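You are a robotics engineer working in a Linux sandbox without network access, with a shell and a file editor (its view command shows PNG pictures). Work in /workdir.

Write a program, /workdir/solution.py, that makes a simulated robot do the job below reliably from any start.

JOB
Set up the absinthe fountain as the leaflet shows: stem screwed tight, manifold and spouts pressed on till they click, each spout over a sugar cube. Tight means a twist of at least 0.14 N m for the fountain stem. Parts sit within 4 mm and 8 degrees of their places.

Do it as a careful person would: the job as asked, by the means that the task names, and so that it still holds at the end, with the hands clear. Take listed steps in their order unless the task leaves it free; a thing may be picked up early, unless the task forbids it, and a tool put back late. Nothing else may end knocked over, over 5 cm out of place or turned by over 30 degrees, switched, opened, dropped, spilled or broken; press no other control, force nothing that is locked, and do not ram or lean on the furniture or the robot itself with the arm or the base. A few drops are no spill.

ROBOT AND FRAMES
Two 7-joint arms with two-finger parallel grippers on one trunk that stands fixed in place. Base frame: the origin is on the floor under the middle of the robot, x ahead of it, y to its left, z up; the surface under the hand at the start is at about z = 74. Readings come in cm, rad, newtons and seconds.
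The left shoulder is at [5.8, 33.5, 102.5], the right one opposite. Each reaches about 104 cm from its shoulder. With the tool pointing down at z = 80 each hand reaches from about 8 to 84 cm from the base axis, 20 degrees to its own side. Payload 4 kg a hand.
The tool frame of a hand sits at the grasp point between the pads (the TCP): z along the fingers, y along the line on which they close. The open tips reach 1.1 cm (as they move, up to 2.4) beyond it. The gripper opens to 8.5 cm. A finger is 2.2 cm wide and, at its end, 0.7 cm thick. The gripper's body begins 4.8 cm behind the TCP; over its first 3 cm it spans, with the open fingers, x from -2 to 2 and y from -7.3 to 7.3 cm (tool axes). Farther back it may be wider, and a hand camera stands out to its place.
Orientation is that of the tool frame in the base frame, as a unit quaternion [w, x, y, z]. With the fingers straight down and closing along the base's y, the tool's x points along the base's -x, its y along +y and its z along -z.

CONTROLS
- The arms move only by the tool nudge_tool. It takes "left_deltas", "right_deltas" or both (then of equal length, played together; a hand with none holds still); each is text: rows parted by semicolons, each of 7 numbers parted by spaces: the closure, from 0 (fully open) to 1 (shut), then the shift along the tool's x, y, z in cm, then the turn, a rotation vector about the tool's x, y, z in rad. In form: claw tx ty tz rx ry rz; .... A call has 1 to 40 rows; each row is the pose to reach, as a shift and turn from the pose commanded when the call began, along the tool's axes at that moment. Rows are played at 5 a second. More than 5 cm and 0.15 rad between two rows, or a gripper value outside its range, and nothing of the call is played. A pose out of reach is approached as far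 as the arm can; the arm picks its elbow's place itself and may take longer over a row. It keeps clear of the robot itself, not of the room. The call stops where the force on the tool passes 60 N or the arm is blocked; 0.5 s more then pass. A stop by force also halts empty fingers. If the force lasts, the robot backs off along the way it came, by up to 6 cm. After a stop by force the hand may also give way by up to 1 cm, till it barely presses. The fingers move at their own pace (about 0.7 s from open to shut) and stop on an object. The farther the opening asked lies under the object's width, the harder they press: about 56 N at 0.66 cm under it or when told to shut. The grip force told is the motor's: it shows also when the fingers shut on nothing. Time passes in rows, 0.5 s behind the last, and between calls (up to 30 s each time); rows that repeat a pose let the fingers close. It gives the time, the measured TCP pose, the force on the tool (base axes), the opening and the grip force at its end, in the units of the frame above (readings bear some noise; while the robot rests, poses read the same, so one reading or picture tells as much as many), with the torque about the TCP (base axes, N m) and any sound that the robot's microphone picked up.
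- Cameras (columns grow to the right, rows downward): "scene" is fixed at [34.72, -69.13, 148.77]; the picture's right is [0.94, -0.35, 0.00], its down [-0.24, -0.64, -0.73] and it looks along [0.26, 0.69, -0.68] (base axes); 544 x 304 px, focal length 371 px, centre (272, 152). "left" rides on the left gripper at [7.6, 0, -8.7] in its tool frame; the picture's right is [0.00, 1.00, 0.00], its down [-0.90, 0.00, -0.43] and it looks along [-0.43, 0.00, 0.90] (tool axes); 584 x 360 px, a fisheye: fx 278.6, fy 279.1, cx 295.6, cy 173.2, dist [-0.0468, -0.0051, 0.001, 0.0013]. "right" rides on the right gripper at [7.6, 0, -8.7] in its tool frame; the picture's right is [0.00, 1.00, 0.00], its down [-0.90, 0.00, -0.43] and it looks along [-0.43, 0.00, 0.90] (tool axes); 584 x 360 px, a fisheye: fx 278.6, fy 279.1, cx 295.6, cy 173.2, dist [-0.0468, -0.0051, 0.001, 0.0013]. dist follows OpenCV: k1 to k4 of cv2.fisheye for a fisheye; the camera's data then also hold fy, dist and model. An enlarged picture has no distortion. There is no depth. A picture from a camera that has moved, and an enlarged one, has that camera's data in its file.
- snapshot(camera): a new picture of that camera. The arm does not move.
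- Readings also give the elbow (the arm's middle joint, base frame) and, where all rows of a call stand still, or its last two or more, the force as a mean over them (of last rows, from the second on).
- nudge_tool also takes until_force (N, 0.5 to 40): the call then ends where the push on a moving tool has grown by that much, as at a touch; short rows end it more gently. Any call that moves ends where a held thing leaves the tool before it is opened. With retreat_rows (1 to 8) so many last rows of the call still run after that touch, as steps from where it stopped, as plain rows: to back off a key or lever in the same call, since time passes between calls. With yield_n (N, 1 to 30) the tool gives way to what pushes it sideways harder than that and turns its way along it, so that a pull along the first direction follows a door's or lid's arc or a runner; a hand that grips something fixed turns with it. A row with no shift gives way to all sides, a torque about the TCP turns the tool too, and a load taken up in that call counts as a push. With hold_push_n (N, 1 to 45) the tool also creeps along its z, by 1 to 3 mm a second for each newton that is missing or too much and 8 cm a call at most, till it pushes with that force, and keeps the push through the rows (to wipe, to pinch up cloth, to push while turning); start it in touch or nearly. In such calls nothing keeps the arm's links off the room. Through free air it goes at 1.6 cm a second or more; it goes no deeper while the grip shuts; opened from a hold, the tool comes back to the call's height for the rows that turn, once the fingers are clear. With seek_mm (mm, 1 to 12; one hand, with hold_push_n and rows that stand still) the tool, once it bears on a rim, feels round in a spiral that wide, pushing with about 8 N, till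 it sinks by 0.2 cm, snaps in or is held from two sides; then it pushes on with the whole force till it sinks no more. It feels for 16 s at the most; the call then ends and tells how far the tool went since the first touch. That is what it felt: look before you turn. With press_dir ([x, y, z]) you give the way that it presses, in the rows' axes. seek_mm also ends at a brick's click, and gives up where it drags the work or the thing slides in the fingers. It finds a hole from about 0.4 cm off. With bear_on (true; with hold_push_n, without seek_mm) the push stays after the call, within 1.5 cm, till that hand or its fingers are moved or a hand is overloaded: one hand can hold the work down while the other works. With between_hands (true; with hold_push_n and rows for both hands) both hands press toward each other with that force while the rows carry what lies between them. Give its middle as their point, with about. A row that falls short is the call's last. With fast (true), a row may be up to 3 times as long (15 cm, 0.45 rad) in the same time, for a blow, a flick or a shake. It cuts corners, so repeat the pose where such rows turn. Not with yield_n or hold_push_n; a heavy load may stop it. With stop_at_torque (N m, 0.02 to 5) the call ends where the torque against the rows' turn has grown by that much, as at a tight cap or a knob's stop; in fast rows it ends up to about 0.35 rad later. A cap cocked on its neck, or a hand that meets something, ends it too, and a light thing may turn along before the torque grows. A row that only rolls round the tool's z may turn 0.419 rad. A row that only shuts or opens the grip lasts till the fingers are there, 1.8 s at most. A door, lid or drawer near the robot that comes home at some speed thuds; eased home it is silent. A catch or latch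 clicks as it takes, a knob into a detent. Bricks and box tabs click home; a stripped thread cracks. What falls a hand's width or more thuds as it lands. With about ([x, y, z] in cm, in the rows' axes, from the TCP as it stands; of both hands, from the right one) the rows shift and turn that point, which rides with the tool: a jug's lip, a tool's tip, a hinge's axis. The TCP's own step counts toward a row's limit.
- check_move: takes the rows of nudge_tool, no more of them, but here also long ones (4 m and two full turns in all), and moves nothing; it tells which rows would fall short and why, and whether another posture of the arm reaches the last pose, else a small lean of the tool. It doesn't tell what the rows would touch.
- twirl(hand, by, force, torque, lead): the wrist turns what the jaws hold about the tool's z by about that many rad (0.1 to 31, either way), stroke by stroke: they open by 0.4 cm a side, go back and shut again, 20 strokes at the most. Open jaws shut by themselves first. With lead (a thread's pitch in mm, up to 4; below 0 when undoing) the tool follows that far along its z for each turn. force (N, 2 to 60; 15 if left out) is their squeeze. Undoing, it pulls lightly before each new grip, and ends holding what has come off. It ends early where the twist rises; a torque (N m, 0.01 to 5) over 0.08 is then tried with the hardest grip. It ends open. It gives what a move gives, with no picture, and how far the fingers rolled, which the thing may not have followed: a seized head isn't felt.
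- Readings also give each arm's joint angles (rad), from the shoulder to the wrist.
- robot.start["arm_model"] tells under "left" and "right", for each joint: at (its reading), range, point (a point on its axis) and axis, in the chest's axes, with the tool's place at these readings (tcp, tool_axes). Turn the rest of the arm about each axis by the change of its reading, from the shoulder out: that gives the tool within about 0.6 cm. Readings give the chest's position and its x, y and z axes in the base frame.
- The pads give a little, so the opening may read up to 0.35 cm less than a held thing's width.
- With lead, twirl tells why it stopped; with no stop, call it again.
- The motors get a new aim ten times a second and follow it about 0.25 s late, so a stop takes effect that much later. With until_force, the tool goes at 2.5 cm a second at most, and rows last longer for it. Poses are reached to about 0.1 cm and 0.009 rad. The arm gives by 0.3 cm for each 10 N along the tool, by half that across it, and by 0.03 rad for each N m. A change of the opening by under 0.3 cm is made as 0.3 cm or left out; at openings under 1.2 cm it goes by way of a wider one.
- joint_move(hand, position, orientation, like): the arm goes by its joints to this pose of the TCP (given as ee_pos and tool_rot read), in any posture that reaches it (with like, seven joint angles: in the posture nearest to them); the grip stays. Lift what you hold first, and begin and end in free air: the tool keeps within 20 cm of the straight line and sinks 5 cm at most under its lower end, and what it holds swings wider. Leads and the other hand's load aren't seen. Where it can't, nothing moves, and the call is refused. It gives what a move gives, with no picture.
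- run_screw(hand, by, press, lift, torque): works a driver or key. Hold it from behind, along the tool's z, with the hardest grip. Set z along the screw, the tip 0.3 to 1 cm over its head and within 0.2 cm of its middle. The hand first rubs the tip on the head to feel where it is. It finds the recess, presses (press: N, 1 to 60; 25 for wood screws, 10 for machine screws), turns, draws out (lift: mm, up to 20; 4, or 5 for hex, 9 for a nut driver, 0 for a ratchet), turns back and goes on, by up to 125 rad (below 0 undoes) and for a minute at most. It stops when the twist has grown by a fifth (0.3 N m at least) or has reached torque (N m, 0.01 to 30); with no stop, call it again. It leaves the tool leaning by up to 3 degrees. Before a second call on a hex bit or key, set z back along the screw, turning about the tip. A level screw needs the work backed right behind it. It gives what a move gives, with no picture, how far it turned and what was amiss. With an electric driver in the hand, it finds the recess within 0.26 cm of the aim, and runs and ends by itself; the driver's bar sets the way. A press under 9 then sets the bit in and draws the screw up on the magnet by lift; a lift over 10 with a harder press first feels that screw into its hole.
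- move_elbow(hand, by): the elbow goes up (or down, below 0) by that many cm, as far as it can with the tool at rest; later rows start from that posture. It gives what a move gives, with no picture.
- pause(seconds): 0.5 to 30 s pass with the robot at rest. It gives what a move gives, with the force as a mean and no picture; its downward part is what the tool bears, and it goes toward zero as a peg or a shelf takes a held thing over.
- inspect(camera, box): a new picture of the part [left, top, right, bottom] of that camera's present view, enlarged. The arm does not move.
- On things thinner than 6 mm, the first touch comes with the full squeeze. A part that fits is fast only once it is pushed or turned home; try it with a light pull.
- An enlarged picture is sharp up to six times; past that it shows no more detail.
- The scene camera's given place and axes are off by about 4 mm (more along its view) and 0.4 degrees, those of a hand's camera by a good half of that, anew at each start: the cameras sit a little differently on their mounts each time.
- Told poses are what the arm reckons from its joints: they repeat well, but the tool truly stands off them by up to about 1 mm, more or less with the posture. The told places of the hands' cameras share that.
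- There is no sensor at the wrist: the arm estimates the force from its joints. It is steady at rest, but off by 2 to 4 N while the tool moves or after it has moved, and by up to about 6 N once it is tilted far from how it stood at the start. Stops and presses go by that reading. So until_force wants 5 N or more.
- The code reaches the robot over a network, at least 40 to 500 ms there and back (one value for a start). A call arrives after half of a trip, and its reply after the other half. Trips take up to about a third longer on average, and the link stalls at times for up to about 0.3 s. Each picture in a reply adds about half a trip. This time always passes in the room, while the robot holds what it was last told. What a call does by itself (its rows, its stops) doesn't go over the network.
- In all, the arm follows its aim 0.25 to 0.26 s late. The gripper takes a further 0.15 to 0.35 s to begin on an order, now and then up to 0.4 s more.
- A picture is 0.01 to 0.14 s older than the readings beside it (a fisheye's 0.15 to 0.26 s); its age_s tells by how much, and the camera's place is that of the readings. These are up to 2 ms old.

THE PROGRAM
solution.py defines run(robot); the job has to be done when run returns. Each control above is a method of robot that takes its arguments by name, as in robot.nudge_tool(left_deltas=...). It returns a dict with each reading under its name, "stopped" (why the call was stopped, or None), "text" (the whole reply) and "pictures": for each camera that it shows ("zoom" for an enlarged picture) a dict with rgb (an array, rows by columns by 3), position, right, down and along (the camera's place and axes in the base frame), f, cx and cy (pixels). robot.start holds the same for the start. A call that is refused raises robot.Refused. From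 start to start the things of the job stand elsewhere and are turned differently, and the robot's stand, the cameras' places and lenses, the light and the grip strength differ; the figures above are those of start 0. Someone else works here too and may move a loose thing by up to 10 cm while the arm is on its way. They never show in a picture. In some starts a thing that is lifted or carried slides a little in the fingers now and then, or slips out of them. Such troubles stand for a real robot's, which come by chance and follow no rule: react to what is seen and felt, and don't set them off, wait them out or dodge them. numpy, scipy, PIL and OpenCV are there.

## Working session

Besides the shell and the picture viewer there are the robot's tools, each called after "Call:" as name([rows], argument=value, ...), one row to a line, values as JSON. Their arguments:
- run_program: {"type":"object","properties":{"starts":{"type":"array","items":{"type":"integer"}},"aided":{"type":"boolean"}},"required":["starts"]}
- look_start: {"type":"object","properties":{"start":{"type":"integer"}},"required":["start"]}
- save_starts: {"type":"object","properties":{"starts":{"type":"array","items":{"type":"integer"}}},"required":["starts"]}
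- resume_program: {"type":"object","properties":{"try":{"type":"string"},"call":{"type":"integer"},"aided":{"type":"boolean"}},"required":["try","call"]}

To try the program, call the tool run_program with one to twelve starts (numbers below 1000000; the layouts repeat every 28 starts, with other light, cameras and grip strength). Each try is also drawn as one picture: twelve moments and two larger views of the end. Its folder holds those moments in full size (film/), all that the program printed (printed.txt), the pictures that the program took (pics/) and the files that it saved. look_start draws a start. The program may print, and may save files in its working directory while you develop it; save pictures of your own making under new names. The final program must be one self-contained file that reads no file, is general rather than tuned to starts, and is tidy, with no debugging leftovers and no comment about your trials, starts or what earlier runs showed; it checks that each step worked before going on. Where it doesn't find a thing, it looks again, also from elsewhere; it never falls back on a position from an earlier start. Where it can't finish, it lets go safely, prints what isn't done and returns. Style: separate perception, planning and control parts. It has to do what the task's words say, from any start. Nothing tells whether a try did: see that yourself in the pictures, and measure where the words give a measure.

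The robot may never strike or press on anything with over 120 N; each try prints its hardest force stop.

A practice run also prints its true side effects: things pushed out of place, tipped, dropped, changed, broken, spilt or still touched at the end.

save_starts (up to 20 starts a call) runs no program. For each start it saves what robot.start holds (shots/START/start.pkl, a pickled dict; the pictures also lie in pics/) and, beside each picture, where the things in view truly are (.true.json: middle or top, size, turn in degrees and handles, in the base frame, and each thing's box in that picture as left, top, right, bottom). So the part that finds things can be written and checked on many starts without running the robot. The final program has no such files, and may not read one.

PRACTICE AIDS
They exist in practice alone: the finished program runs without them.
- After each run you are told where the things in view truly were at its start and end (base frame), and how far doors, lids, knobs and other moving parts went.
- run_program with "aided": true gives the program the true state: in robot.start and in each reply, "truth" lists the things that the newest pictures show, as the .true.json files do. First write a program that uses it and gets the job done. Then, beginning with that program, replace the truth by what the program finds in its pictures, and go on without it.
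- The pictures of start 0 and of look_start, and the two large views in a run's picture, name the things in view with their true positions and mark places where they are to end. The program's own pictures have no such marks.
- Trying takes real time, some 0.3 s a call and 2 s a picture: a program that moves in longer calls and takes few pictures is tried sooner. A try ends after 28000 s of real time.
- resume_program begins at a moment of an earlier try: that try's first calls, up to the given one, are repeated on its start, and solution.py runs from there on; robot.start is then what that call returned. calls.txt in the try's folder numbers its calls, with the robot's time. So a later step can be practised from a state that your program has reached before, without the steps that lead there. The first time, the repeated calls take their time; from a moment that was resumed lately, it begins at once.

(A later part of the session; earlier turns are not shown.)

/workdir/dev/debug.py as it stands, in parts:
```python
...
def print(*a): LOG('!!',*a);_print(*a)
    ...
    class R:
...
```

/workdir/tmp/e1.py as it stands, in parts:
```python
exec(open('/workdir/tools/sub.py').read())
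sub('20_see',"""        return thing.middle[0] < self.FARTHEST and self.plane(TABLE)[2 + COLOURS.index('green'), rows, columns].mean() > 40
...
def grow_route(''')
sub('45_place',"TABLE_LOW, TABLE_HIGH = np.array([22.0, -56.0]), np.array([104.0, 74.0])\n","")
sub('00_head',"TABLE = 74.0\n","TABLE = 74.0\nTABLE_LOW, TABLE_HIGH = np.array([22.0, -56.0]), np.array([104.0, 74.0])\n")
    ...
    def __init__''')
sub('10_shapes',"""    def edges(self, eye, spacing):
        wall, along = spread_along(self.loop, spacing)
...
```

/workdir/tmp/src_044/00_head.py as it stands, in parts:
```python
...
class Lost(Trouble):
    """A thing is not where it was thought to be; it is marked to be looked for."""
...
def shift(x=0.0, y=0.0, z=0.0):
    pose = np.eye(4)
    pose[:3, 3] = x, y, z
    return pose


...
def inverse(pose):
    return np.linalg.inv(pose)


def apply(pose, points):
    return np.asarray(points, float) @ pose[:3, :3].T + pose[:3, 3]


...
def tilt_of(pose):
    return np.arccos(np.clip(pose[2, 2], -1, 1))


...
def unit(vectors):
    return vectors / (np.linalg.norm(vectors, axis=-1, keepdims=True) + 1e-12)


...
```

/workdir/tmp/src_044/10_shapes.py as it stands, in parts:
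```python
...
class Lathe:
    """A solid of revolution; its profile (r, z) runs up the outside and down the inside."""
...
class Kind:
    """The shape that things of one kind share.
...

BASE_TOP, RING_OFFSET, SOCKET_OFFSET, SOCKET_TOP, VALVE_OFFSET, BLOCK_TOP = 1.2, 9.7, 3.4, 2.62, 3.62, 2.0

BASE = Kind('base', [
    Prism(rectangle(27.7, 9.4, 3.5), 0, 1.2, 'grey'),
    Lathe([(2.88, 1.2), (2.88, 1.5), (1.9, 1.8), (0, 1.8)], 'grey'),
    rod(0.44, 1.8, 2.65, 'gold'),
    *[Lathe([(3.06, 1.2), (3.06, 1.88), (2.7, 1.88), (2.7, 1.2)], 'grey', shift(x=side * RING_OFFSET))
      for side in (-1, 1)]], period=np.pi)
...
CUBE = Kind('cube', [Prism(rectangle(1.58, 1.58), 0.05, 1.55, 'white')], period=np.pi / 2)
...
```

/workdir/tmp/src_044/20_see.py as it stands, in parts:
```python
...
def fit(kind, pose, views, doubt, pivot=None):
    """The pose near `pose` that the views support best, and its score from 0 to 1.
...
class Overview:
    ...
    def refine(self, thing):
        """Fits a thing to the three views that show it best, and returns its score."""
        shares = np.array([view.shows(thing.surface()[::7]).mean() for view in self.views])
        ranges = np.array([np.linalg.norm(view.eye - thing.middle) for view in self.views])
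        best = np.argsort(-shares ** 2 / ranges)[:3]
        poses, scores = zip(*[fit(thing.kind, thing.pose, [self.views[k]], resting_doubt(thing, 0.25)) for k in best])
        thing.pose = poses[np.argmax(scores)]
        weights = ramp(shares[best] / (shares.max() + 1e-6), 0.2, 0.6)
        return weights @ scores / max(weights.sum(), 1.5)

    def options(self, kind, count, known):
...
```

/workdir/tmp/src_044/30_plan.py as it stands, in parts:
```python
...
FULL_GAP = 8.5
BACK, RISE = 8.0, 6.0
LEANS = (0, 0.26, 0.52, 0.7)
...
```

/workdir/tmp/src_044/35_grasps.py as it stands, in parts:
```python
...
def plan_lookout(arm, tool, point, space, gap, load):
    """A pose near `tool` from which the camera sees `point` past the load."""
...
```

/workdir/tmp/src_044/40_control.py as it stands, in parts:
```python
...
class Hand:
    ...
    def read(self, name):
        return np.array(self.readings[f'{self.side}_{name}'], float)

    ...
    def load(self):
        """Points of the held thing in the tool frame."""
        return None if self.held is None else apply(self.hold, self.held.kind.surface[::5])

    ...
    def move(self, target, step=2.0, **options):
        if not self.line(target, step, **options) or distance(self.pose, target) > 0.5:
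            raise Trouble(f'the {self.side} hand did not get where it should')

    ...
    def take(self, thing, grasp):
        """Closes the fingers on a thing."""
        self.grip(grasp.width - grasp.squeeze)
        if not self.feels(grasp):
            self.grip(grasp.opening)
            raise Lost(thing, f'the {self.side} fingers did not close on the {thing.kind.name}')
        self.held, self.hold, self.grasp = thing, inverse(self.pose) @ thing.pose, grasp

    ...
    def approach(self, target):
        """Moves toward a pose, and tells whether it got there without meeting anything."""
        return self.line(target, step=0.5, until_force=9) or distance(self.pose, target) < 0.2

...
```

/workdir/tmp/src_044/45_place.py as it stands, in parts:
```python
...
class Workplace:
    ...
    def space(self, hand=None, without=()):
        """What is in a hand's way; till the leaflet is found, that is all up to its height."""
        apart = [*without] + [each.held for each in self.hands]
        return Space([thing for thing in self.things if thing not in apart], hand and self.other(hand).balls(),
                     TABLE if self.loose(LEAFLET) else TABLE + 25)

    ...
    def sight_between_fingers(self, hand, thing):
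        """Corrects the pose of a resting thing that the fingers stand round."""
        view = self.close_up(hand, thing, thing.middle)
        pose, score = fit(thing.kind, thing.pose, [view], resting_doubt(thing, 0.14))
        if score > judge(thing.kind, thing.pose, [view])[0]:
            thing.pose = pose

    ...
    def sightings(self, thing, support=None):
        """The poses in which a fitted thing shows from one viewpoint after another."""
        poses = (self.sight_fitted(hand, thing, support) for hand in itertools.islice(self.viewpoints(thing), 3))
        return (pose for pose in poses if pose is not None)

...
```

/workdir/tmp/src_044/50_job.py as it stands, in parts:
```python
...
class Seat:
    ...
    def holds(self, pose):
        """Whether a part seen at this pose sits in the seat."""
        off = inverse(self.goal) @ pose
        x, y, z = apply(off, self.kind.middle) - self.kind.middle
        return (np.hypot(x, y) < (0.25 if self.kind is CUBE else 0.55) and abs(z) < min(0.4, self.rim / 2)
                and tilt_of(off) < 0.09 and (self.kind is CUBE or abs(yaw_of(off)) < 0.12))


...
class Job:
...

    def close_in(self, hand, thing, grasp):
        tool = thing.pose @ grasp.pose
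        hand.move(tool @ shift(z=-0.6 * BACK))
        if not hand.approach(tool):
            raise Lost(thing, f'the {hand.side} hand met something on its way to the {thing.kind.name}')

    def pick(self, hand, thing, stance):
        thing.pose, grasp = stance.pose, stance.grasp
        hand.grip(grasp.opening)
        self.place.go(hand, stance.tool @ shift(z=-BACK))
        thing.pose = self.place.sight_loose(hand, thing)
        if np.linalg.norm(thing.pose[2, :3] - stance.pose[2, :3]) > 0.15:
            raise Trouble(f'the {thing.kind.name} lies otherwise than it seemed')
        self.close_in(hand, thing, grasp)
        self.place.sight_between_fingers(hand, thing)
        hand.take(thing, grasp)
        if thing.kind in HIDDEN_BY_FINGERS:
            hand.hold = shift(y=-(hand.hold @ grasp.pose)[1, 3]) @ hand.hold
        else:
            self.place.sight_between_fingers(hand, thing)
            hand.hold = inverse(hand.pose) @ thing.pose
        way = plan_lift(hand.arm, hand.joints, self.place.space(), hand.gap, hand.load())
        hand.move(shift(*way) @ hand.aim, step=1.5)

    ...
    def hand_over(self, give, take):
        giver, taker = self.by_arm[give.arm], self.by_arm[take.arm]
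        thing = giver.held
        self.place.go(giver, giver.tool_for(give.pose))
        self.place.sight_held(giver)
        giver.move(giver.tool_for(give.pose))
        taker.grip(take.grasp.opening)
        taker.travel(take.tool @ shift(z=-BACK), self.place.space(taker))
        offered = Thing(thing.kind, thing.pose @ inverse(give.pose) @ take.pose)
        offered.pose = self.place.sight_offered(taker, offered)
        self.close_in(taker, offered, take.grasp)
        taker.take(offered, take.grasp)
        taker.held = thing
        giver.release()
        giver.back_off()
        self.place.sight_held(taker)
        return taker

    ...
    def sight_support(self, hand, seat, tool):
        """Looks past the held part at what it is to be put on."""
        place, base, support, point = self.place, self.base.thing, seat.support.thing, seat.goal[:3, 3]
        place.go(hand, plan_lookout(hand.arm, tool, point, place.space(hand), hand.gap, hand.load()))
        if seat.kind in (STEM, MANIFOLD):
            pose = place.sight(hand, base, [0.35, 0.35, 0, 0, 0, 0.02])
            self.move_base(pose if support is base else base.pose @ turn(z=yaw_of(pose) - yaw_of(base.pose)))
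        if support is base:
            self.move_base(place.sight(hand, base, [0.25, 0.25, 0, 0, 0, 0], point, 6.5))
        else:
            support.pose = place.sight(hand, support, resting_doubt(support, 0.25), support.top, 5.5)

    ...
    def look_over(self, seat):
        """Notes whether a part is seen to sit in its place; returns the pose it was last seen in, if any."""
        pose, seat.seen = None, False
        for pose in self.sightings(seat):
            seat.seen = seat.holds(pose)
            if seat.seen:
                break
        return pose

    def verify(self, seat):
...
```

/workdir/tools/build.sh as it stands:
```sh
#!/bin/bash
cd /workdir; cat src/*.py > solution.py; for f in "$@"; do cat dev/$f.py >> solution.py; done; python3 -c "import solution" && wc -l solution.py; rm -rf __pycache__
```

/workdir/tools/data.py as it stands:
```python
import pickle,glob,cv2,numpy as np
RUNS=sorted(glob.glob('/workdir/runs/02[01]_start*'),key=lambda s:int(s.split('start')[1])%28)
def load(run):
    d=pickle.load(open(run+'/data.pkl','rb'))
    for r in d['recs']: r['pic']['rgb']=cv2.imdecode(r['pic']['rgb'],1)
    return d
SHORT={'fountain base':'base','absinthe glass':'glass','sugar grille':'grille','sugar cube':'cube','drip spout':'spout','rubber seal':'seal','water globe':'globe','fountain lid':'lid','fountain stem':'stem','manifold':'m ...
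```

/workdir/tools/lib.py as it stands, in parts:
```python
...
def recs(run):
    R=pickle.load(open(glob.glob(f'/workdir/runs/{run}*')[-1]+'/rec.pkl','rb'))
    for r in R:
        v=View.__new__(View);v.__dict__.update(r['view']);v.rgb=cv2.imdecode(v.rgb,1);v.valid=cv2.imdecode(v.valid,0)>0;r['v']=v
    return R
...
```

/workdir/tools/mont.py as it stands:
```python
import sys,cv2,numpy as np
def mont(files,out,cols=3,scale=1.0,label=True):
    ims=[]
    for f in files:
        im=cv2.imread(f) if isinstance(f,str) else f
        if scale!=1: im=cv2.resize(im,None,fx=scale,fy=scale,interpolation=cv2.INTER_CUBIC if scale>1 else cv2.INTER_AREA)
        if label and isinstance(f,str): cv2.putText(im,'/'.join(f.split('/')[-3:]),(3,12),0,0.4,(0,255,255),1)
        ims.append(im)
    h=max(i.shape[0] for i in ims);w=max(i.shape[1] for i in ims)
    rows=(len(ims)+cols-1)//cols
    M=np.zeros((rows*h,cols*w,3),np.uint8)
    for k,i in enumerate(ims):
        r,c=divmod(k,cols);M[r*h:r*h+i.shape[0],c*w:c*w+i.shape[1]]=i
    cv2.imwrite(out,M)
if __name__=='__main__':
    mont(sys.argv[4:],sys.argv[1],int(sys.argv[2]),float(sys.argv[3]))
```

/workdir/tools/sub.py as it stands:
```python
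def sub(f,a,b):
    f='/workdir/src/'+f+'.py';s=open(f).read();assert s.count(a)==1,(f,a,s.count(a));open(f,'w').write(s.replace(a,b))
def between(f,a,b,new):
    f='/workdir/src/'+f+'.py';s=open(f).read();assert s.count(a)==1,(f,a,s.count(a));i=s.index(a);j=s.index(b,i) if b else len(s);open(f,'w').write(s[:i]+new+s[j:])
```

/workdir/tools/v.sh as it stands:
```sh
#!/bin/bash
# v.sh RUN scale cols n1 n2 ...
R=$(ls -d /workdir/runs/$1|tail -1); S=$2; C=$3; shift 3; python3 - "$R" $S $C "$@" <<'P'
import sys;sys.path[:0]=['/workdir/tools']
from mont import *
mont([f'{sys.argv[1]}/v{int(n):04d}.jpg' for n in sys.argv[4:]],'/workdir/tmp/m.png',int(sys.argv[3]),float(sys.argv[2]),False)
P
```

```bash
cd /workdir; cat > tmp/cub.py <<'EOF'
exec(open('tools/lib.py').read())
rows=[]
for pre in sys.argv[1:]:
  for d in sorted(glob.glob(f'/workdir/runs/{pre}*')):
    try: R=pickle.load(open(d+'/rec.pkl','rb'))
    except Exception: continue
    for i,r in enumerate(R):
        if r['kind']=='cube' and r['who'][0]=='sight_held' and r['who'][1]=='insert' and i+2<len(R) and R[i+1]['kind']=='grille' and R[i+2]['kind']=='cube':
            T=r['view']['tool'];x=unit(T[:3,0]*[1,1,0]);y=T[:3,1]
            m=(r['P']-r['pose'])[:3,3]@x;e=(R[i+2]['P']-R[i+1]['P'])[:3,3]
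            g=(R[i+1]['P']-R[i+1]['pose'])[:3,3]
            rows.append((r['s'],m,e@x,e@y,g@x,g@y,180-np.degrees(tilt_of(T))))
rows=np.array(rows);rows=rows[np.argsort(rows[:,1])]
print(len(rows),'mean',rows.mean(0),'sd',rows.std(0))
print(rows[np.abs(rows[:,1])>0.06])
print('corr m,e',np.corrcoef(rows[:,1],rows[:,2])[0,1],np.polyfit(rows[:,1],rows[:,2],1))
print('rms now',np.sqrt(np.mean(rows[:,2]**2)),'without',np.sqrt(np.mean((rows[:,2]+rows[:,1])**2)))
print(rows[(np.hypot(rows[:,2],rows[:,3])>0.16)&(np.abs(rows[:,1])<=0.06)])
EOF
python3 tmp/cub.py 039 040 041 042 043 044
```

```text
83 mean [ 0.27  0.02  0.03  0.01 -0.   -0.    9.42] sd [0.12 0.1  0.1  0.12 0.06 0.05 9.34]
[[ 0.2  -0.28  0.05  0.24  0.02 -0.05 15.12]
 [ 0.61 -0.19  0.35  0.06 -0.01  0.05  0.16]
 [ 0.28 -0.18  0.08  0.03  0.   -0.01  0.11]
 [ 0.14 -0.16  0.02  0.14  0.02  0.05  0.49]
 [ 0.26 -0.16  0.21 -0.    0.04  0.11  0.16]
 [ 0.24 -0.13  0.03  0.01  0.04 -0.01 14.91]
 [ 0.14 -0.12 -0.    0.16  0.03  0.01  0.41]
 [ 0.16 -0.08  0.1   0.06 -0.    0.01  0.16]
 [ 0.35 -0.07  0.12  0.01 -0.03 -0.06  0.36]
 [ 0.41 -0.07 -0.05  0.18 -0.03  0.03 15.11]
 [ 0.28 -0.07  0.15 -0.03 -0.02  0.03 14.74]
 [ 0.41 -0.07  0.11 -0.06  0.01  0.01 14.92]
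 [ 0.34 -0.06  0.14  0.04 -0.01 -0.03 14.83]
 [ 0.23 -0.06  0.03 -0.22  0.08 -0.    0.23]
 [ 0.18  0.06 -0.02 -0.09  0.03 -0.06 14.74]
 [ 0.24  0.06  0.03 -0.15  0.05 -0.01  0.26]
 [ 0.28  0.08  0.   -0.07 -0.02 -0.02  0.26]
 [ 0.25  0.08  0.01 -0.   -0.17 -0.01 29.74]
 [ 0.51  0.09  0.05  0.07 -0.05  0.06  0.23]
 [ 0.47  0.1   0.01  0.1   0.09  0.03  0.47]
 [ 0.29  0.1   0.08 -0.03 -0.04  0.01 29.75]
 [ 0.47  0.1  -0.09  0.02  0.11  0.03  0.36]
 [ 0.18  0.11 -0.01 -0.05 -0.03 -0.04 14.83]
 [ 0.17  0.11 -0.53  0.51  0.14 -0.    0.11]
 [ 0.19  0.12 -0.03  0.12 -0.14  0.05  0.16]
 [ 0.16  0.13  0.05 -0.1  -0.06 -0.05 14.73]
 [ 0.34  0.13  0.01  0.09 -0.04  0.05  0.26]
 [ 0.48  0.13 -0.05  0.06 -0.02 -0.03  0.16]
 [ 0.46  0.14 -0.01  0.09  0.05 -0.01  0.11]
 [ 0.34  0.14 -0.03 -0.12  0.    0.02  0.32]
 [ 0.29  0.18  0.06  0.21 -0.07 -0.11  0.47]
 [ 0.18  0.21  0.07 -0.09  0.01  0.01 14.64]
 [ 0.48  0.22 -0.02  0.07 -0.    0.02  0.16]
 [ 0.2   0.22  0.14 -0.04 -0.06 -0.12 14.68]
 [ 0.22  0.23 -0.18  0.14 -0.1  -0.07  0.32]
 [ 0.29  0.23  0.06 -0.18 -0.01 -0.11 14.71]
 [ 0.34  0.26  0.02 -0.21  0.03  0.02 14.94]]
corr m,e -0.3592685344920069 [-0.37  0.04]
rms now 0.10952593163543815 without 0.12650262222164238
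[[ 0.14 -0.05  0.16  0.08 -0.01 -0.01 14.71]
 [ 0.43 -0.05  0.29  0.29  0.02 -0.14  0.26]
 [ 0.16 -0.05  0.19 -0.09 -0.08 -0.01  0.  ]
 [ 0.37 -0.03  0.16  0.14 -0.04  0.    0.  ]
 [ 0.19 -0.02  0.04 -0.16 -0.    0.05  0.36]
 [ 0.37 -0.01  0.01 -0.17 -0.02  0.09 14.85]
 [ 0.35  0.   -0.   -0.17  0.07 -0.02 15.08]
 [ 0.23  0.01  0.11 -0.12 -0.16 -0.07  0.11]
 [ 0.18  0.01 -0.19 -0.01  0.04  0.12  0.16]]
```

```bash
cd /workdir; cat > tmp/ring.py <<'EOF'
exec(open('tools/lib.py').read())
def base(off): return Kind('base',[BASE.solids[0],BASE.solids[1],BASE.solids[2],*[Lathe(BASE.solids[3].profile,'grey',shift(x=s*off)) for s in(-1,1)]],period=np.pi)
Ks={o:base(o) for o in(9.7,9.75,9.8,9.85)};whole=[];ring=[]
for run in ('044_start112','044_start114','044_start116','044_start119','044_start89','044_start92','044_start93','044_start94'):
    for r in recs(run):
        if r['kind']=='base':
            loc=apply(inverse(r['pose']),r['pivot'][:3,3]);row=[]
            for o,K in Ks.items():
                P,s=fit(K,r['pose'],[r['v']],r['doubt'],r['pivot']);row.append(s)
                if abs(loc[0])>5: row.append(np.sign(loc[0])*apply(inverse(r['pose']),apply(P,[np.sign(loc[0])*o,0,0]))[0])
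            (ring if abs(loc[0])>5 else whole).append(row)
        r.pop('v')
print('whole',len(whole),np.mean(whole,0).round(4).tolist());print('ring',len(ring),np.mean(ring,0).round(3).tolist())
EOF
python3 tmp/ring.py
```

```text
whole 24 [0.726, 0.723, 0.7075, 0.6892]
ring 16 [0.741, 9.857, 0.744, 9.858, 0.747, 9.858, 0.743, 9.863]
```

```bash
cd /workdir; for s in 93 94 112 114; do echo == $s; grep -B7 -A2 "Setback" runs/044_start$s/log.txt | grep -v " joint " | sed 's/sight_between_fingers/betw/' | cut -c1-190; done | head -60
```

```text
== 93
#135    genexpr/sight_fitted glass s=0.64 (was 0.51 0.64/0.65/0.65/0.65) moved -0.03 0.05 0.00 0.0deg c=58.98 15.38 79.60 tilt=0.0 yaw=95.6 | TRUE d=-0.02 -0.02 0.00 tilt=0 yaw=115.0 z=[75.2
== plan glass 56.5 56.3 78.3 L0.0 w5.6 tilt 0 > L0.0 w5.6 tilt 0 final 60.9 -4.0 75.2
#136 489.1 l nudge  p=59.04 15.30 92.12 F=-0.2 -1.7 1.1 g=7.59/0.1 
#138    sight_loose/sight glass s=0.61 (was 0.27) moved -0.28 0.03 0.00 0.0deg c=56.19 56.37 78.40 tilt=0.0 yaw=-150.0 | TRUE d=0.09 -0.03 0.00 tilt=0 yaw=120.0 z=[74.0, 82.8]
#139 494.2 l nudge  p=56.17 56.40 87.71 F=-0.4 -1.0 -0.5 g=7.59/0.1 
#140 497.1 l nudge until_force=9 p=56.25 56.44 84.28 F=-1.2 -1.7 3.6 g=7.59/0.7 stopped in row 10 (left hand): UNTIL
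!! Setback: the left hand met something on its way to the glass.
#141 499.0 l nudge  p=56.24 56.34 92.22 F=0.0 -1.6 1.6 g=7.59/0.0 
#142 500.4 l nudge  p=56.26 56.34 92.22 F=-0.3 -2.0 2.0 g=8.47/0.0 
== 94
#250    sight_loose/sight spout s=0.67 (was 0.35) moved -0.18 0.32 0.00 0.6deg c=78.81 -7.19 74.75 tilt=90.0 yaw=125.9 | TRUE d=0.01 0.01 0.05 tilt=90 yaw=126.0 z=[73.9, 75.5]
#251 675.4 l nudge  p=77.03 -3.49 80.97 F=1.3 2.0 0.3 g=4.52/0.0 
#252 678.2 l nudge until_force=9 p=78.38 -5.42 76.73 F=0.5 1.0 -0.1 g=4.49/0.2 
#253    pick/betw spout s=0.02 (was 0.01) moved -0.02 -0.02 0.00 1.1deg c=78.79 -7.21 74.75 tilt=90.0 yaw=124.8 | TRUE d=0.89 5.39 0.05 tilt=90 yaw=126.0 z=[73.9, 75.5]
#254 680.6 l nudge  p=78.40 -5.39 76.78 F=0.2 1.0 0.0 g=1.52/0.0 
#255 682.5 l nudge  p=78.40 -5.39 76.78 F=0.5 0.8 0.1 g=4.49/0.0 
!! Setback: the left fingers did not close on the spout.
#256 684.4 l nudge  p=76.12 -2.20 83.68 F=0.1 1.3 0.5 g=4.49/0.1 
#257 686.0 l nudge  p=76.13 -2.22 83.69 F=0.2 1.4 0.3 g=8.52/0.1 
== 112
#172    sight_loose/sight grille s=0.73 (was 0.39) moved -0.39 -0.05 0.00 0.0deg c=77.38 17.06 74.85 tilt=0.0 yaw=165.0 | TRUE d=-0.02 0.06 0.05 tilt=0 yaw=146.0 z=[74.0, 75.7]
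#173 522.4 l nudge  p=75.85 17.49 81.18 F=-0.8 -1.1 1.5 g=7.72/0.1 
#174 525.2 l nudge until_force=9 p=76.97 17.15 76.58 F=0.0 -1.8 1.8 g=7.72/0.0 
#175    pick/betw grille s=0.00 (was 0.00) moved 0.01 0.01 0.00 0.0deg c=77.38 17.06 74.85 tilt=0.0 yaw=165.0 | TRUE d=4.48 -7.74 0.05 tilt=0 yaw=147.0 z=[74.0, 75.7]
#176 527.5 l nudge  p=76.99 17.12 76.64 F=0.2 -1.8 1.9 g=4.72/0.2 
#177 529.1 l nudge  p=76.99 17.13 76.64 F=0.2 -1.9 1.9 g=7.72/0.1 
!! Setback: the left fingers did not close on the grille.
#178 530.9 l nudge  p=75.03 17.68 84.31 F=0.2 -1.5 0.7 g=7.72/0.0 
#179 532.4 l nudge  p=75.08 17.67 84.35 F=0.2 -1.6 0.6 g=8.52/0.1 
== 114
#113    sight_loose/sight glass s=0.66 (was 0.19) moved -0.36 0.20 0.00 0.0deg c=43.00 36.45 78.40 tilt=0.0 yaw=180.0 | TRUE d=0.00 -0.05 0.00 tilt=0 yaw=-150.0 z=[74.0, 82.8]
#114 407.6 l nudge  p=43.02 36.43 87.70 F=-1.8 -0.6 1.1 g=7.63/0.1 
#115 410.4 l nudge until_force=9 p=43.02 36.47 82.89 F=-1.5 -0.8 1.8 g=7.63/0.1 
#116    pick/betw glass s=0.00 (was 0.00) moved -0.01 0.01 0.00 0.0deg c=42.99 36.46 78.40 tilt=0.0 yaw=180.0 | TRUE d=-4.91 4.26 0.00 tilt=0 yaw=-148.0 z=[74.0, 82.8]
#117 412.6 l nudge  p=43.03 36.46 82.91 F=-1.4 -0.9 1.7 g=5.15/0.1 
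#118 414.0 l nudge  p=43.03 36.46 82.91 F=-1.4 -0.8 1.8 g=7.63/0.1 
!! Setback: the left fingers did not close on the glass.
#119 415.8 l nudge  p=42.97 36.48 90.95 F=-1.3 -2.9 -1.6 g=7.63/0.0 
#120 417.2 l nudge  p=42.98 36.48 90.94 F=-1.2 -2.8 -1.8 g=8.53/0.0 
--
#357 927.1 l nudge  p=43.24 -17.44 97.25 F=2.1 0.3 -0.2 g=4.56/0.1 
#358 928.9 l nudge  p=41.67 -9.60 97.21 F=4.2 -0.6 -0.8 g=4.56/0.1 
#359    hand_over/sight_held spout s=0.77 (was 0.65 0.71/0.77/0.77) moved -0.11 -0.02 -0.18 2.4deg c=43.35 -19.31 96.48 tilt=1.4 yaw=11.7 | TRUE d=0.15 -0.01 -0.02 tilt=0 yaw=12.0 z=[94.5, 9
#363    sight_support/sight manifold s=0.24 (was 0.14) moved 0.19 0.08 0.00 1.8deg c=47.03 18.41 89.35 tilt=0.0 yaw=7.7 | TRUE d=0.23 0.01 0.05 tilt=0 yaw=6.0 z=[86.8, 91.8]
!! Setback: the manifold is not where it was.
#364 955.6 l nudge  p=32.98 46.02 106.03 F=-1.5 -2.8 1.0 g=8.53/0.0 
#365 957.3 r nudge  p=43.03 17.96 104.30 F=-1.2 0.4 -0.3 g=1.33/48.4 
```

```bash
cd /workdir; cat > tmp/bt.py <<'EOF'
import glob,re,collections,numpy as np
S=collections.defaultdict(list)
for f in sorted(glob.glob('/workdir/runs/0[34]*/log.txt')):
    if int(f.split('/')[3][:3])<37: continue
    for l in open(f):
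        m=re.search(r'pick/sight_between_fingers (\w+) s=(\S+) .*?TRUE d=(\S+) (\S+)',l)
        if m:
            d=np.hypot(float(m[3]),float(m[4]));S[m[1],'moved' if d>1 else 'there'].append((float(m[2]),round(d,1)))
        elif 'pick/sight_between_fingers' in l:
            m=re.search(r'fingers (\w+) s=(\S+)',l);S[m[1],'notruth'].append((float(m[2]),0))
for k in sorted(S): print(k,len(S[k]),[a for a,b in sorted(S[k])[:8]] if k[1]!='moved' else sorted(S[k])[::-1][:10])
EOF
python3 tmp/bt.py; tools/v.sh 044_start114 0.7 2 363 116; grep -h "met something" runs/0[34]*/log.txt | sort | uniq -c
```

```text
('cube', 'there') 121 [0.34, 0.34, 0.36, 0.37, 0.38, 0.4, 0.4, 0.43]
('glass', 'moved') 1 [(0.0, np.float64(6.5))]
('glass', 'there') 194 [0.2, 0.25, 0.35, 0.4, 0.41, 0.42, 0.42, 0.44]
('globe', 'there') 68 [0.59, 0.6, 0.61, 0.61, 0.61, 0.62, 0.62, 0.62]
('grille', 'moved') 5 [(0.41, np.float64(51.2)), (0.4, np.float64(51.2)), (0.02, np.float64(5.7)), (0.0, np.float64(8.9)), (0.0, np.float64(7.1))]
('grille', 'there') 204 [0.5, 0.5, 0.53, 0.59, 0.59, 0.59, 0.6, 0.6]
('lid', 'there') 80 [0.65, 0.66, 0.69, 0.69, 0.7, 0.7, 0.71, 0.75]
('manifold', 'moved') 1 [(0.0, np.float64(7.8))]
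('manifold', 'there') 100 [0.59, 0.61, 0.65, 0.68, 0.68, 0.69, 0.69, 0.69]
('seal', 'moved') 2 [(0.05, np.float64(4.7)), (0.01, np.float64(5.5))]
('seal', 'there') 102 [0.46, 0.57, 0.59, 0.59, 0.59, 0.64, 0.67, 0.67]
('spout', 'moved') 4 [(0.05, np.float64(5.1)), (0.03, np.float64(5.6)), (0.02, np.float64(5.5)), (0.0, np.float64(7.1))]
('spout', 'there') 248 [0.54, 0.55, 0.55, 0.55, 0.55, 0.56, 0.56, 0.56]
('stem', 'there') 102 [0.51, 0.52, 0.53, 0.53, 0.53, 0.53, 0.53, 0.54]
      1 !!    . the right hand met something on its way to the cube
      2 !! Setback: the left hand met something on its way to the glass.
      1 !! Setback: the left hand met something on its way to the spout.
      1 !! Setback: the right hand met something on its way to the seal.
```

View /workdir/tmp/m.png

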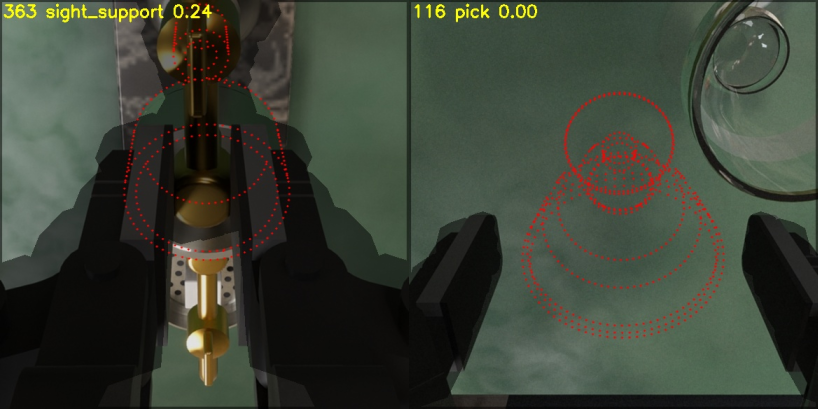

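```bash
cd /workdir; grep "^#35[5-9] \|^#36[0-4] " runs/044_start114/log.txt | cut -c1-130; grep -h "sight_support/sight" runs/04[014]*/log.txt | awk '{split($4,a,"="); print $3, a[2]}' | sort -k1,1 -k2,2n | awk '{c[$1]++; if(c[$1]<=5) o[$1]=o[$1]" "$2} END{for(k in o) print k,c[k],o[k]}'
```

```text
#355 924.1 r nudge until_force=9 p=40.96 -19.85 99.06 F=-2.7 -0.5 0.5 g=2.76/0.2 
#356 925.7 r nudge  p=40.97 -19.86 99.09 F=-2.9 -0.5 0.7 g=1.33/48.6 
#357 927.1 l nudge  p=43.24 -17.44 97.25 F=2.1 0.3 -0.2 g=4.56/0.1 
#358 928.9 l nudge  p=41.67 -9.60 97.21 F=4.2 -0.6 -0.8 g=4.56/0.1 
#359    hand_over/sight_held spout s=0.77 (was 0.65 0.71/0.77/0.77) moved -0.11 -0.02 -0.18 2.4deg c=43.35 -19.31 96.48 tilt=1.4 y
#360 938.3 l joint  p=75.76 40.44 113.66 F=-0.1 -0.2 -1.3 g=4.56/0.1 
#361 945.6 l joint  p=32.97 46.02 106.05 F=-1.0 -3.3 0.9 g=4.56/0.1 
#362 953.5 r joint  p=43.00 17.95 98.33 F=-1.1 -0.5 0.8 g=1.33/49.1 
#363    sight_support/sight manifold s=0.24 (was 0.14) moved 0.19 0.08 0.00 1.8deg c=47.03 18.41 89.35 tilt=0.0 yaw=7.7 | TRUE d=0
#364 955.6 l nudge  p=32.98 46.02 106.03 F=-1.5 -2.8 1.0 g=8.53/0.0 
base 119  0.55 0.57 0.57 0.58 0.58
grille 58  0.47 0.47 0.48 0.48 0.48
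globe 20  0.56 0.58 0.63 0.63 0.63
glass 48  0.54 0.60 0.63 0.66 0.67
seal 20  0.40 0.53 0.54 0.55 0.58
manifold 66  0.24 0.24 0.56 0.56 0.57
stem 23  0.58 0.66 0.67 0.69 0.70
```

```bash
cd /workdir; cat > tmp/ed.py <<'EOF'
exec(open('/workdir/tools/sub.py').read())
sub('10_shapes','= 1.2, 9.7, 3.4,','= 1.2, 9.8, 3.4,')
sub('50_job','plan_lookout(hand.arm, tool, point, place.space(hand),','plan_lookout(hand.arm, tool, point, place.space(),')
between('50_job','    def close_in(','    def pick(','''    def close_in(self, hand, thing, tool):
        if not hand.approach(tool):
            raise Lost(thing, f'the {hand.side} hand met something on its way to the {thing.kind.name}')

''')
sub('50_job','''        self.close_in(hand, thing, grasp)
        self.place.sight_between_fingers(hand, thing)
''','''        hand.move(thing.pose @ grasp.pose @ shift(z=-NEAR))
        for short in (NEAR / 2, 0):
            self.close_in(hand, thing, thing.pose @ grasp.pose @ shift(z=-short))
            if not self.place.sight_between_fingers(hand, thing):
                raise Lost(thing, f'the {thing.kind.name} is no longer at the fingers')
''')
sub('50_job','''        self.close_in(taker, offered, take.grasp)
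''','''        taker.move(offered.pose @ take.grasp.pose @ shift(z=-NEAR))
        self.close_in(taker, offered, offered.pose @ take.grasp.pose)
''')
sub('30_plan','BACK, RISE = 8.0, 6.0','BACK, NEAR, RISE = 8.0, 5.0, 6.0')
sub('45_place','''        """Corrects the pose of a resting thing that the fingers stand round."""''','''        """Corrects the pose of a resting thing that the fingers are at, and tells whether it shows there."""''')
sub('45_place','''            thing.pose = pose

    def sight_offered''','''            thing.pose = pose
        return score > 0.1

    def sight_offered''')
sub('50_job','''        x, y, z = apply(off, self.kind.middle) - self.kind.middle
        return (np.hypot(x, y) < (0.25 if self.kind is CUBE else 0.55) and abs(z) < min(0.4, self.rim / 2)
''','''        x, y, z = apply(off, self.kind.middle) - self.kind.middle
        slack = 0.25 + 0.1 * self.seen if self.kind is CUBE else 0.55
        return (np.hypot(x, y) < slack and abs(z) < min(0.4, self.rim / 2)
''')
sub('50_job','''        """Whether a part seen at this pose sits in the seat."""''','''        """Whether a part seen at this pose sits in the seat; a cube is judged more strictly the first time."""''')
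sub('50_job','''        pose, seat.seen = None, False
        for pose in self.sightings(seat):
            seat.seen = seat.holds(pose)
            if seat.seen:
                break
        return pose
''','''        pose = None
        for pose in self.sightings(seat):
            if seat.holds(pose):
                seat.seen = True
                return pose
        seat.seen = False
        return pose
''')
EOF
python3 tmp/ed.py && tools/build.sh debug; awk 'length>120' src/*.py
```

```text
2237 solution.py
```

Call:
run_program(starts=[113,115,117,118,120,121,122,123], aided=true)

```text
start 113: the program ran to its end; ended at 1205 s after 577 calls; force stops 1, the hardest at 60 N; side effects: none; picture: runs/045_start113/film.png
truly, at the start (base frame, cm): fountain base middle [54.4, 6.9, 75.5], turned -76.0 degrees; absinthe glass middle [68.9, 43.5, 78.4], turned -64.0 degrees; sugar grille middle [55.7, 35.8, 74.8], turned 144.0 degrees; sugar cube middle [70.8, -9.7, 76.8], turned -106.0 degrees; absinthe glass middle [37.0, 18.7, 78.4], turned -70.0 degrees; sugar grille middle [45.5, 33.2, 74.8], turned 100.0 degrees; sugar cube middle [70.2, -13.4, 76.8], turned -92.0 degrees; drip spout middle [38.1, -36.8, 74.7], turned -89.0 degrees; drip spout middle [79.6, -25.5, 74.7], turned -63.0 degrees; rubber seal middle [40.0, -8.8, 75.5], turned 74.0 degrees; water globe middle [62.1, -43.1, 79.5], turned 165.0 degrees; fountain lid middle [56.0, -24.5, 76.0], turned 48.0 degrees; fountain stem middle [70.6, 16.3, 75.6], turned -92.0 degrees; manifold middle [45.5, -23.3, 76.5], turned -95.0 degrees; spout block middle [69.3, -11.4, 75.0], turned -99.0 degrees
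truly, at the end (base frame, cm): fountain base middle [54.4, 6.9, 75.5], turned -76.0 degrees; absinthe glass middle [56.9, -2.6, 79.6], turned -110.0 degrees; sugar grille middle [56.9, -2.6, 84.1], turned 112.0 degrees; sugar cube middle [52.2, 16.4, 84.8], turned -76.0 degrees; absinthe glass middle [52.1, 16.4, 79.6], turned -56.0 degrees; sugar grille middle [52.1, 16.5, 84.1], turned 88.0 degrees; sugar cube middle [57.0, -2.8, 84.8], turned -76.0 degrees; drip spout middle [55.9, 0.6, 90.0], turned -76.0 degrees; rubber seal middle [54.4, 7.0, 90.9], turned 103.0 degrees; water globe middle [54.4, 7.0, 96.1], turned -141.0 degrees; fountain lid middle [54.5, 7.0, 102.9], turned 62.0 degrees; fountain stem middle [54.4, 6.9, 82.0], turned 120.0 degrees; manifold middle [54.4, 6.9, 89.3], turned -76.0 degrees
Setback: the globe is no longer at the fingers.
Setback: joint_move was refused: it found no way there; nothing moved.

start 115: the program ran to its end; ended at 1147 s after 485 calls; force stops 0; side effects: none; picture: runs/045_start115/film.png
truly, at the start (base frame, cm): fountain base middle [43.7, 10.5, 75.5], turned -1.0 degrees; absinthe glass middle [64.0, 16.6, 78.4], turned 123.0 degrees; sugar grille middle [52.2, 23.0, 74.8], turned 173.0 degrees; absinthe glass middle [53.5, 50.0, 78.4], turned -34.0 degrees; sugar grille middle [54.7, 62.7, 74.8], turned 90.0 degrees; sugar cube middle [66.0, -12.3, 76.8], turned -82.0 degrees; drip spout middle [65.0, 7.6, 74.7], turned -32.0 degrees; drip spout middle [53.8, -5.5, 74.7], turned 119.0 degrees; rubber seal middle [62.3, -33.9, 75.5], turned 130.0 degrees; water globe middle [54.6, -18.0, 79.5], turned -180.0 degrees; fountain lid middle [41.0, -12.3, 76.0], turned -82.0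 degrees; fountain stem middle [57.7, 36.5, 75.6], turned 66.0 degrees; manifold middle [76.5, -18.5, 76.5], turned 77.0 degrees; spout block middle [64.8, -10.5, 75.0], turned -89.0 degrees
truly, at the end (base frame, cm): fountain base middle [43.7, 10.5, 75.5], turned -1.0 degrees; absinthe glass middle [53.5, 10.4, 79.6], turned 107.0 degrees; sugar grille middle [53.6, 10.3, 84.1], turned 157.0 degrees; sugar cube middle [53.5, 10.1, 84.8], turned 180.0 degrees; absinthe glass middle [34.0, 10.5, 79.6], turned -94.0 degrees; sugar grille middle [34.0, 10.4, 84.1], turned 29.0 degrees; sugar cube middle [34.0, 10.5, 84.8], turned -1.0 degrees; drip spout middle [50.2, 10.4, 90.0], turned 0.0 degrees; drip spout middle [37.2, 10.6, 90.0], turned 179.0 degrees; rubber seal middle [43.7, 10.5, 90.9], turned 176.0 degrees; water globe middle [43.7, 10.5, 96.1], turned -150.0 degrees; fountain lid middle [43.6, 10.4, 102.9], turned -68.0 degrees; fountain stem middle [43.7, 10.5, 82.0], turned 122.0 degrees; manifold middle [43.7, 10.5, 89.3], turned 179.0 degrees; violet bottle middle [59.0, -67.5, 81.0], turned -60.0 degrees

start 117: the program ran to its end; ended at 1218 s after 584 calls; force stops 0; side effects: none; picture: runs/045_start117/film.png
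truly, at the start (base frame, cm): fountain base middle [70.7, 15.0, 75.5], turned 82.0 degrees; absinthe glass middle [75.2, 47.8, 78.4], turned -43.0 degrees; sugar grille middle [58.4, -2.2, 74.8], turned 108.0 degrees; sugar cube middle [70.5, -13.5, 76.8], turned -82.0 degrees; absinthe glass middle [45.7, 22.9, 78.4], turned -152.0 degrees; sugar grille middle [73.4, 36.3, 74.8], turned 90.0 degrees; sugar cube middle [71.5, -17.1, 76.8], turned -68.0 degrees; drip spout middle [57.9, 6.4, 74.7], turned 26.0 degrees; drip spout middle [78.2, -14.9, 74.7], turned -77.0 degrees; rubber seal middle [63.9, -30.4, 75.5], turned -153.0 degrees; water globe middle [74.8, -32.3, 79.5], turned -19.0 degrees; fountain lid middle [39.5, -14.3, 76.0], turned -39.0 degrees; fountain stem middle [47.3, 34.0, 75.6], turned -133.0 degrees; manifold middle [56.7, -14.4, 76.5], turned 29.0 degrees; spout block middle [69.8, -15.6, 75.0], turned -75.0 degrees
truly, at the end (base frame, cm): fountain base middle [70.7, 15.0, 75.5], turned 82.0 degrees; absinthe glass middle [72.1, 24.8, 79.6], turned -81.0 degrees; sugar grille middle [69.3, 5.3, 84.1], turned 115.0 degrees; sugar cube middle [72.0, 24.8, 84.8], turned -8.0 degrees; absinthe glass middle [69.3, 5.3, 79.6], turned -160.0 degrees; sugar grille middle [72.0, 24.9, 84.1], turned 67.0 degrees; sugar cube middle [69.3, 5.2, 84.8], turned -98.0 degrees; drip spout middle [71.4, 21.5, 90.0], turned 83.0 degrees; drip spout middle [70.0, 8.6, 90.0], turned -98.0 degrees; rubber seal middle [70.7, 15.0, 90.9], turned -114.0 degrees; water globe middle [70.7, 15.1, 96.1], turned 47.0 degrees; fountain lid middle [70.7, 15.1, 102.9], turned -2.0 degrees; fountain stem middle [70.7, 15.0, 82.0], turned -107.0 degrees; manifold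 middle [70.7, 15.0, 89.3], turned 85.0 degrees
Setback: the seal is not where it was.

start 118: the program ran to its end; ended at 1029 s after 487 calls; force stops 0; side effects: none; picture: runs/045_start118/film.png
truly, at the start (base frame, cm): fountain base middle [48.9, 14.3, 75.5], turned 2.0 degrees; absinthe glass middle [65.4, 26.4, 78.4], turned -155.0 degrees; sugar grille middle [50.7, 44.6, 74.8], turned -39.0 degrees; sugar cube middle [74.2, -2.3, 76.8], turned -91.0 degrees; absinthe glass middle [50.8, 58.0, 78.4], turned 119.0 degrees; sugar grille middle [73.3, 45.3, 74.8], turned -26.0 degrees; sugar cube middle [74.6, -6.1, 76.8], turned -77.0 degrees; drip spout middle [76.1, 28.8, 74.7], turned -115.0 degrees; drip spout middle [72.5, 10.3, 74.7], turned -19.0 degrees; rubber seal middle [38.4, -12.1, 75.5], turned -142.0 degrees; water globe middle [60.7, -13.4, 79.5], turned -97.0 degrees; fountain lid middle [73.4, -34.1, 76.0], turned -109.0 degrees; fountain stem middle [57.1, 2.5, 75.6], turned -166.0 degrees; manifold middle [56.8, -26.1, 76.5], turned -98.0 degrees; spout block middle [73.2, -4.3, 75.0], turned -84.0 degrees
truly, at the end (base frame, cm): fountain base middle [48.9, 14.4, 75.5], turned 2.0 degrees; absinthe glass middle [58.8, 14.7, 79.6], turned -168.0 degrees; sugar grille middle [58.8, 14.7, 84.1], turned -66.0 degrees; sugar cube middle [58.8, 14.5, 84.8], turned -88.0 degrees; absinthe glass middle [39.2, 14.0, 79.6], turned 61.0 degrees; sugar grille middle [39.1, 14.0, 84.1], turned -73.0 degrees; sugar cube middle [39.2, 14.0, 84.8], turned 2.0 degrees; drip spout middle [42.4, 14.2, 90.0], turned -178.0 degrees; drip spout middle [55.4, 14.5, 90.0], turned 2.0 degrees; rubber seal middle [49.0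, 14.3, 90.9], turned -106.0 degrees; water globe middle [49.0, 14.3, 96.1], turned -65.0 degrees; fountain stem middle [48.9, 14.4, 82.0], turned -93.0 degrees; manifold middle [48.9, 14.4, 89.3], turned 1.0 degrees

start 120: the program ran to its end; ended at 1168 s after 505 calls; force stops 0; side effects: none; picture: runs/045_start120/film.png
truly, at the start (base frame, cm): fountain base middle [43.6, 13.1, 75.5], turned 15.0 degrees; absinthe glass middle [66.3, 23.8, 78.4], turned -168.0 degrees; sugar grille middle [65.6, 9.2, 74.8], turned -146.0 degrees; sugar cube middle [68.4, -15.2, 76.8], turned -80.0 degrees; absinthe glass middle [59.4, 40.4, 78.4], turned 69.0 degrees; sugar grille middle [43.4, 29.9, 74.8], turned 134.0 degrees; sugar cube middle [69.5, -18.9, 76.8], turned -66.0 degrees; drip spout middle [52.6, -36.2, 74.7], turned -55.0 degrees; drip spout middle [52.9, -24.4, 74.7], turned -21.0 degrees; rubber seal middle [54.6, -12.9, 75.5], turned -85.0 degrees; water globe middle [81.9, -29.3, 79.5], turned -152.0 degrees; fountain lid middle [40.8, -19.7, 76.0], turned 67.0 degrees; fountain stem middle [58.8, -1.3, 75.6], turned -151.0 degrees; manifold middle [41.8, -6.1, 76.5], turned 146.0 degrees; spout block middle [67.8, -17.4, 75.0], turned -73.0 degrees
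truly, at the end (base frame, cm): fountain base middle [43.6, 13.2, 75.5], turned 14.0 degrees; absinthe glass middle [53.2, 15.5, 79.6], turned -168.0 degrees; sugar grille middle [53.3, 15.4, 84.1], turned -146.0 degrees; sugar cube middle [53.2, 15.4, 84.8], turned -75.0 degrees; absinthe glass middle [34.1, 10.8, 79.6], turned 9.0 degrees; sugar grille middle [34.2, 10.8, 84.1], turned 90.0 degrees; sugar cube middle [34.3, 10.6, 84.8], turned -75.0 degrees; drip spout middle [37.3, 11.6, 90.0], turned -166.0 degrees; drip spout middle [49.9, 14.7, 90.0], turned 14.0 degrees; rubber seal middle [43.7, 13.2, 90.9], turned -73.0 degrees; water globe middle [43.7, 13.2, 96.1], turned -108.0 degrees; fountain lid middle [43.8, 13.1, 102.9], turned 96.0 degrees; fountain stem middle [43.6, 13.2, 82.0], turned -96.0 degrees; manifold middle [43.6, 13.2, 89.3], turned -166.0 degrees
Setback: the cube does not sit as it should.

start 121: the program ran to its end; ended at 1151 s after 534 calls; force stops 0; side effects: none; picture: runs/045_start121/film.png
truly, at the start (base frame, cm): fountain base middle [59.9, 5.6, 75.5], turned -84.0 degrees; absinthe glass middle [56.6, 30.1, 78.4], turned 139.0 degrees; sugar grille middle [65.3, 39.7, 74.8], turned 153.0 degrees; sugar cube middle [74.2, -10.4, 76.8], turned -102.0 degrees; absinthe glass middle [56.1, 56.4, 78.4], turned 120.0 degrees; sugar grille middle [78.3, 47.0, 74.8], turned -73.0 degrees; sugar cube middle [73.8, -14.2, 76.8], turned -88.0 degrees; drip spout middle [56.7, -34.8, 74.7], turned 94.0 degrees; drip spout middle [68.7, -36.2, 74.7], turned 30.0 degrees; rubber seal middle [39.9, -27.9, 75.5], turned -138.0 degrees; water globe middle [35.5, -7.3, 79.5], turned 129.0 degrees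; fountain lid middle [44.8, 10.6, 76.0], turned -77.0 degrees; fountain stem middle [71.1, 29.9, 75.6], turned -2.0 degrees; manifold middle [46.8, 20.7, 76.5], turned -7.0 degrees
truly, at the end (base frame, cm): fountain base middle [59.9, 5.6, 75.5], turned -84.0 degrees; absinthe glass middle [59.1, 15.4, 79.6], turned 115.0 degrees; sugar grille middle [59.2, 15.4, 84.1], turned 144.0 degrees; sugar cube middle [59.2, 15.2, 84.8], turned -84.0 degrees; absinthe glass middle [61.0, -4.2, 79.6], turned 50.0 degrees; sugar grille middle [61.1, -4.2, 84.1], turned -112.0 degrees; sugar cube middle [61.0, -4.3, 84.8], turned -84.0 degrees; drip spout middle [60.5, -0.9, 90.0], turned -84.0 degrees; drip spout middle [59.3, 12.0, 90.0], turned 95.0 degrees; rubber seal middle [60.0, 5.5, 90.9], turned -71.0 degrees; water globe middle [60.0, 5.5, 96.1], turned 164.0 degrees; fountain lid middle [60.0, 5.5, 102.9], turned -72.0 degrees; fountain stem middle [59.9, 5.6, 82.0], turned 115.0 degrees; manifold middle [59.9, 5.6, 89.3], turned -85.0 degrees
Setback: the spout slipped out of the right hand.

start 122: the program ran to its end; ended at 1164 s after 495 calls; force stops 0; side effects: none; picture: runs/045_start122/film.png
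truly, at the start (base frame, cm): fountain base middle [54.4, 24.6, 75.5], turned -8.0 degrees; absinthe glass middle [52.0, 37.8, 78.4], turned -141.0 degrees; sugar grille middle [65.9, 47.6, 74.8], turned 96.0 degrees; sugar cube middle [69.9, -13.0, 76.8], turned -99.0 degrees; absinthe glass middle [57.3, 52.5, 78.4], turned 66.0 degrees; sugar grille middle [75.8, 35.7, 74.8], turned -70.0 degrees; sugar cube middle [69.8, -16.8, 76.8], turned -85.0 degrees; drip spout middle [78.8, -7.2, 74.7], turned 126.0 degrees; drip spout middle [37.9, -27.3, 74.7], turned -7.0 degrees; rubber seal middle [59.1, -34.2, 75.5], turned -149.0 degrees; water globe middle [76.3, -35.0, 79.5], turned -120.0 degrees; fountain lid middle [57.7, -16.4, 76.0], turned -120.0 degrees; fountain stem middle [71.9, 6.8, 75.6], turned -160.0 degrees; manifold middle [53.9, 7.1, 76.5], turned -62.0 degrees; spout block middle [68.6, -14.9, 75.0], turned -92.0 degrees
truly, at the end (base frame, cm): fountain base middle [54.4, 24.6, 75.5], turned -9.0 degrees; absinthe glass middle [44.7, 26.1, 79.6], turned -149.0 degrees; sugar grille middle [44.8, 26.1, 84.1], turned 72.0 degrees; sugar cube middle [44.9, 26.1, 84.8], turned -9.0 degrees; absinthe glass middle [64.2, 23.1, 79.6], turned 41.0 degrees; sugar grille middle [64.3, 23.1, 84.1], turned -80.0 degrees; sugar cube middle [64.4, 23.1, 84.8], turned -9.0 degrees; drip spout middle [48.0, 25.6, 90.0], turned 171.0 degrees; drip spout middle [60.8, 23.6, 90.0], turned -9.0 degrees; rubber seal middle [54.4, 24.6, 90.9], turned -115.0 degrees; water globe middle [54.4, 24.6, 96.1], turned -69.0 degrees; fountain lid middle [54.4, 24.6, 102.9], turned -85.0 degrees; fountain stem middle [54.4, 24.6, 82.0], turned -103.0 degrees; manifold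 middle [54.4, 24.6, 89.3], turned -9.0 degrees

start 123: the program ran to its end; ended at 1189 s after 505 calls; force stops 0; side effects: none; picture: runs/045_start123/film.png
truly, at the start (base frame, cm): fountain base middle [60.0, 5.0, 75.5], turned -90.0 degrees; absinthe glass middle [69.7, 15.4, 78.4], turned -5.0 degrees; sugar grille middle [46.0, 26.4, 74.8], turned 109.0 degrees; sugar cube middle [69.3, -17.8, 76.8], turned -76.0 degrees; absinthe glass middle [64.5, 55.5, 78.4], turned 16.0 degrees; sugar grille middle [49.3, 7.2, 74.8], turned -173.0 degrees; sugar cube middle [70.6, -21.4, 76.8], turned -62.0 degrees; drip spout middle [78.8, 2.3, 74.7], turned -118.0 degrees; drip spout middle [78.4, -8.4, 74.7], turned -90.0 degrees; rubber seal middle [54.0, -41.1, 75.5], turned 15.0 degrees; water globe middle [69.5, -43.2, 79.5], turned 129.0 degrees; fountain lid middle [47.4, -1.7, 76.0], turned 55.0 degrees; fountain stem middle [71.8, 35.4, 75.6], turned -18.0 degrees; manifold middle [69.7, 0.6, 76.5], turned -83.0 degrees; spout block middle [68.8, -20.1, 75.0], turned -69.0 degrees
truly, at the end (base frame, cm): fountain base middle [60.0, 5.0, 75.5], turned -91.0 degrees; absinthe glass middle [60.2, 14.8, 79.6], turned -6.0 degrees; sugar grille middle [60.0, -4.8, 84.1], turned 93.0 degrees; sugar cube middle [60.4, 14.8, 84.9], turned -91.0 degrees; absinthe glass middle [60.0, -4.8, 79.6], turned -29.0 degrees; sugar grille middle [60.3, 14.7, 84.1], turned -143.0 degrees; sugar cube middle [60.2, -4.6, 84.8], turned -91.0 degrees; drip spout middle [60.0, 11.5, 90.0], turned 89.0 degrees; drip spout middle [59.9, -1.5, 90.0], turned -91.0 degrees; rubber seal middle [60.0, 5.0, 90.9], turned -11.0 degrees; water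 globe middle [60.1, 4.9, 96.1], turned 173.0 degrees; fountain lid middle [60.0, 5.0, 102.9], turned 69.0 degrees; fountain stem middle [60.0, 5.0, 82.0], turned 105.0 degrees; manifold middle [60.0, 5.0, 89.3], turned -90.0 degrees
```

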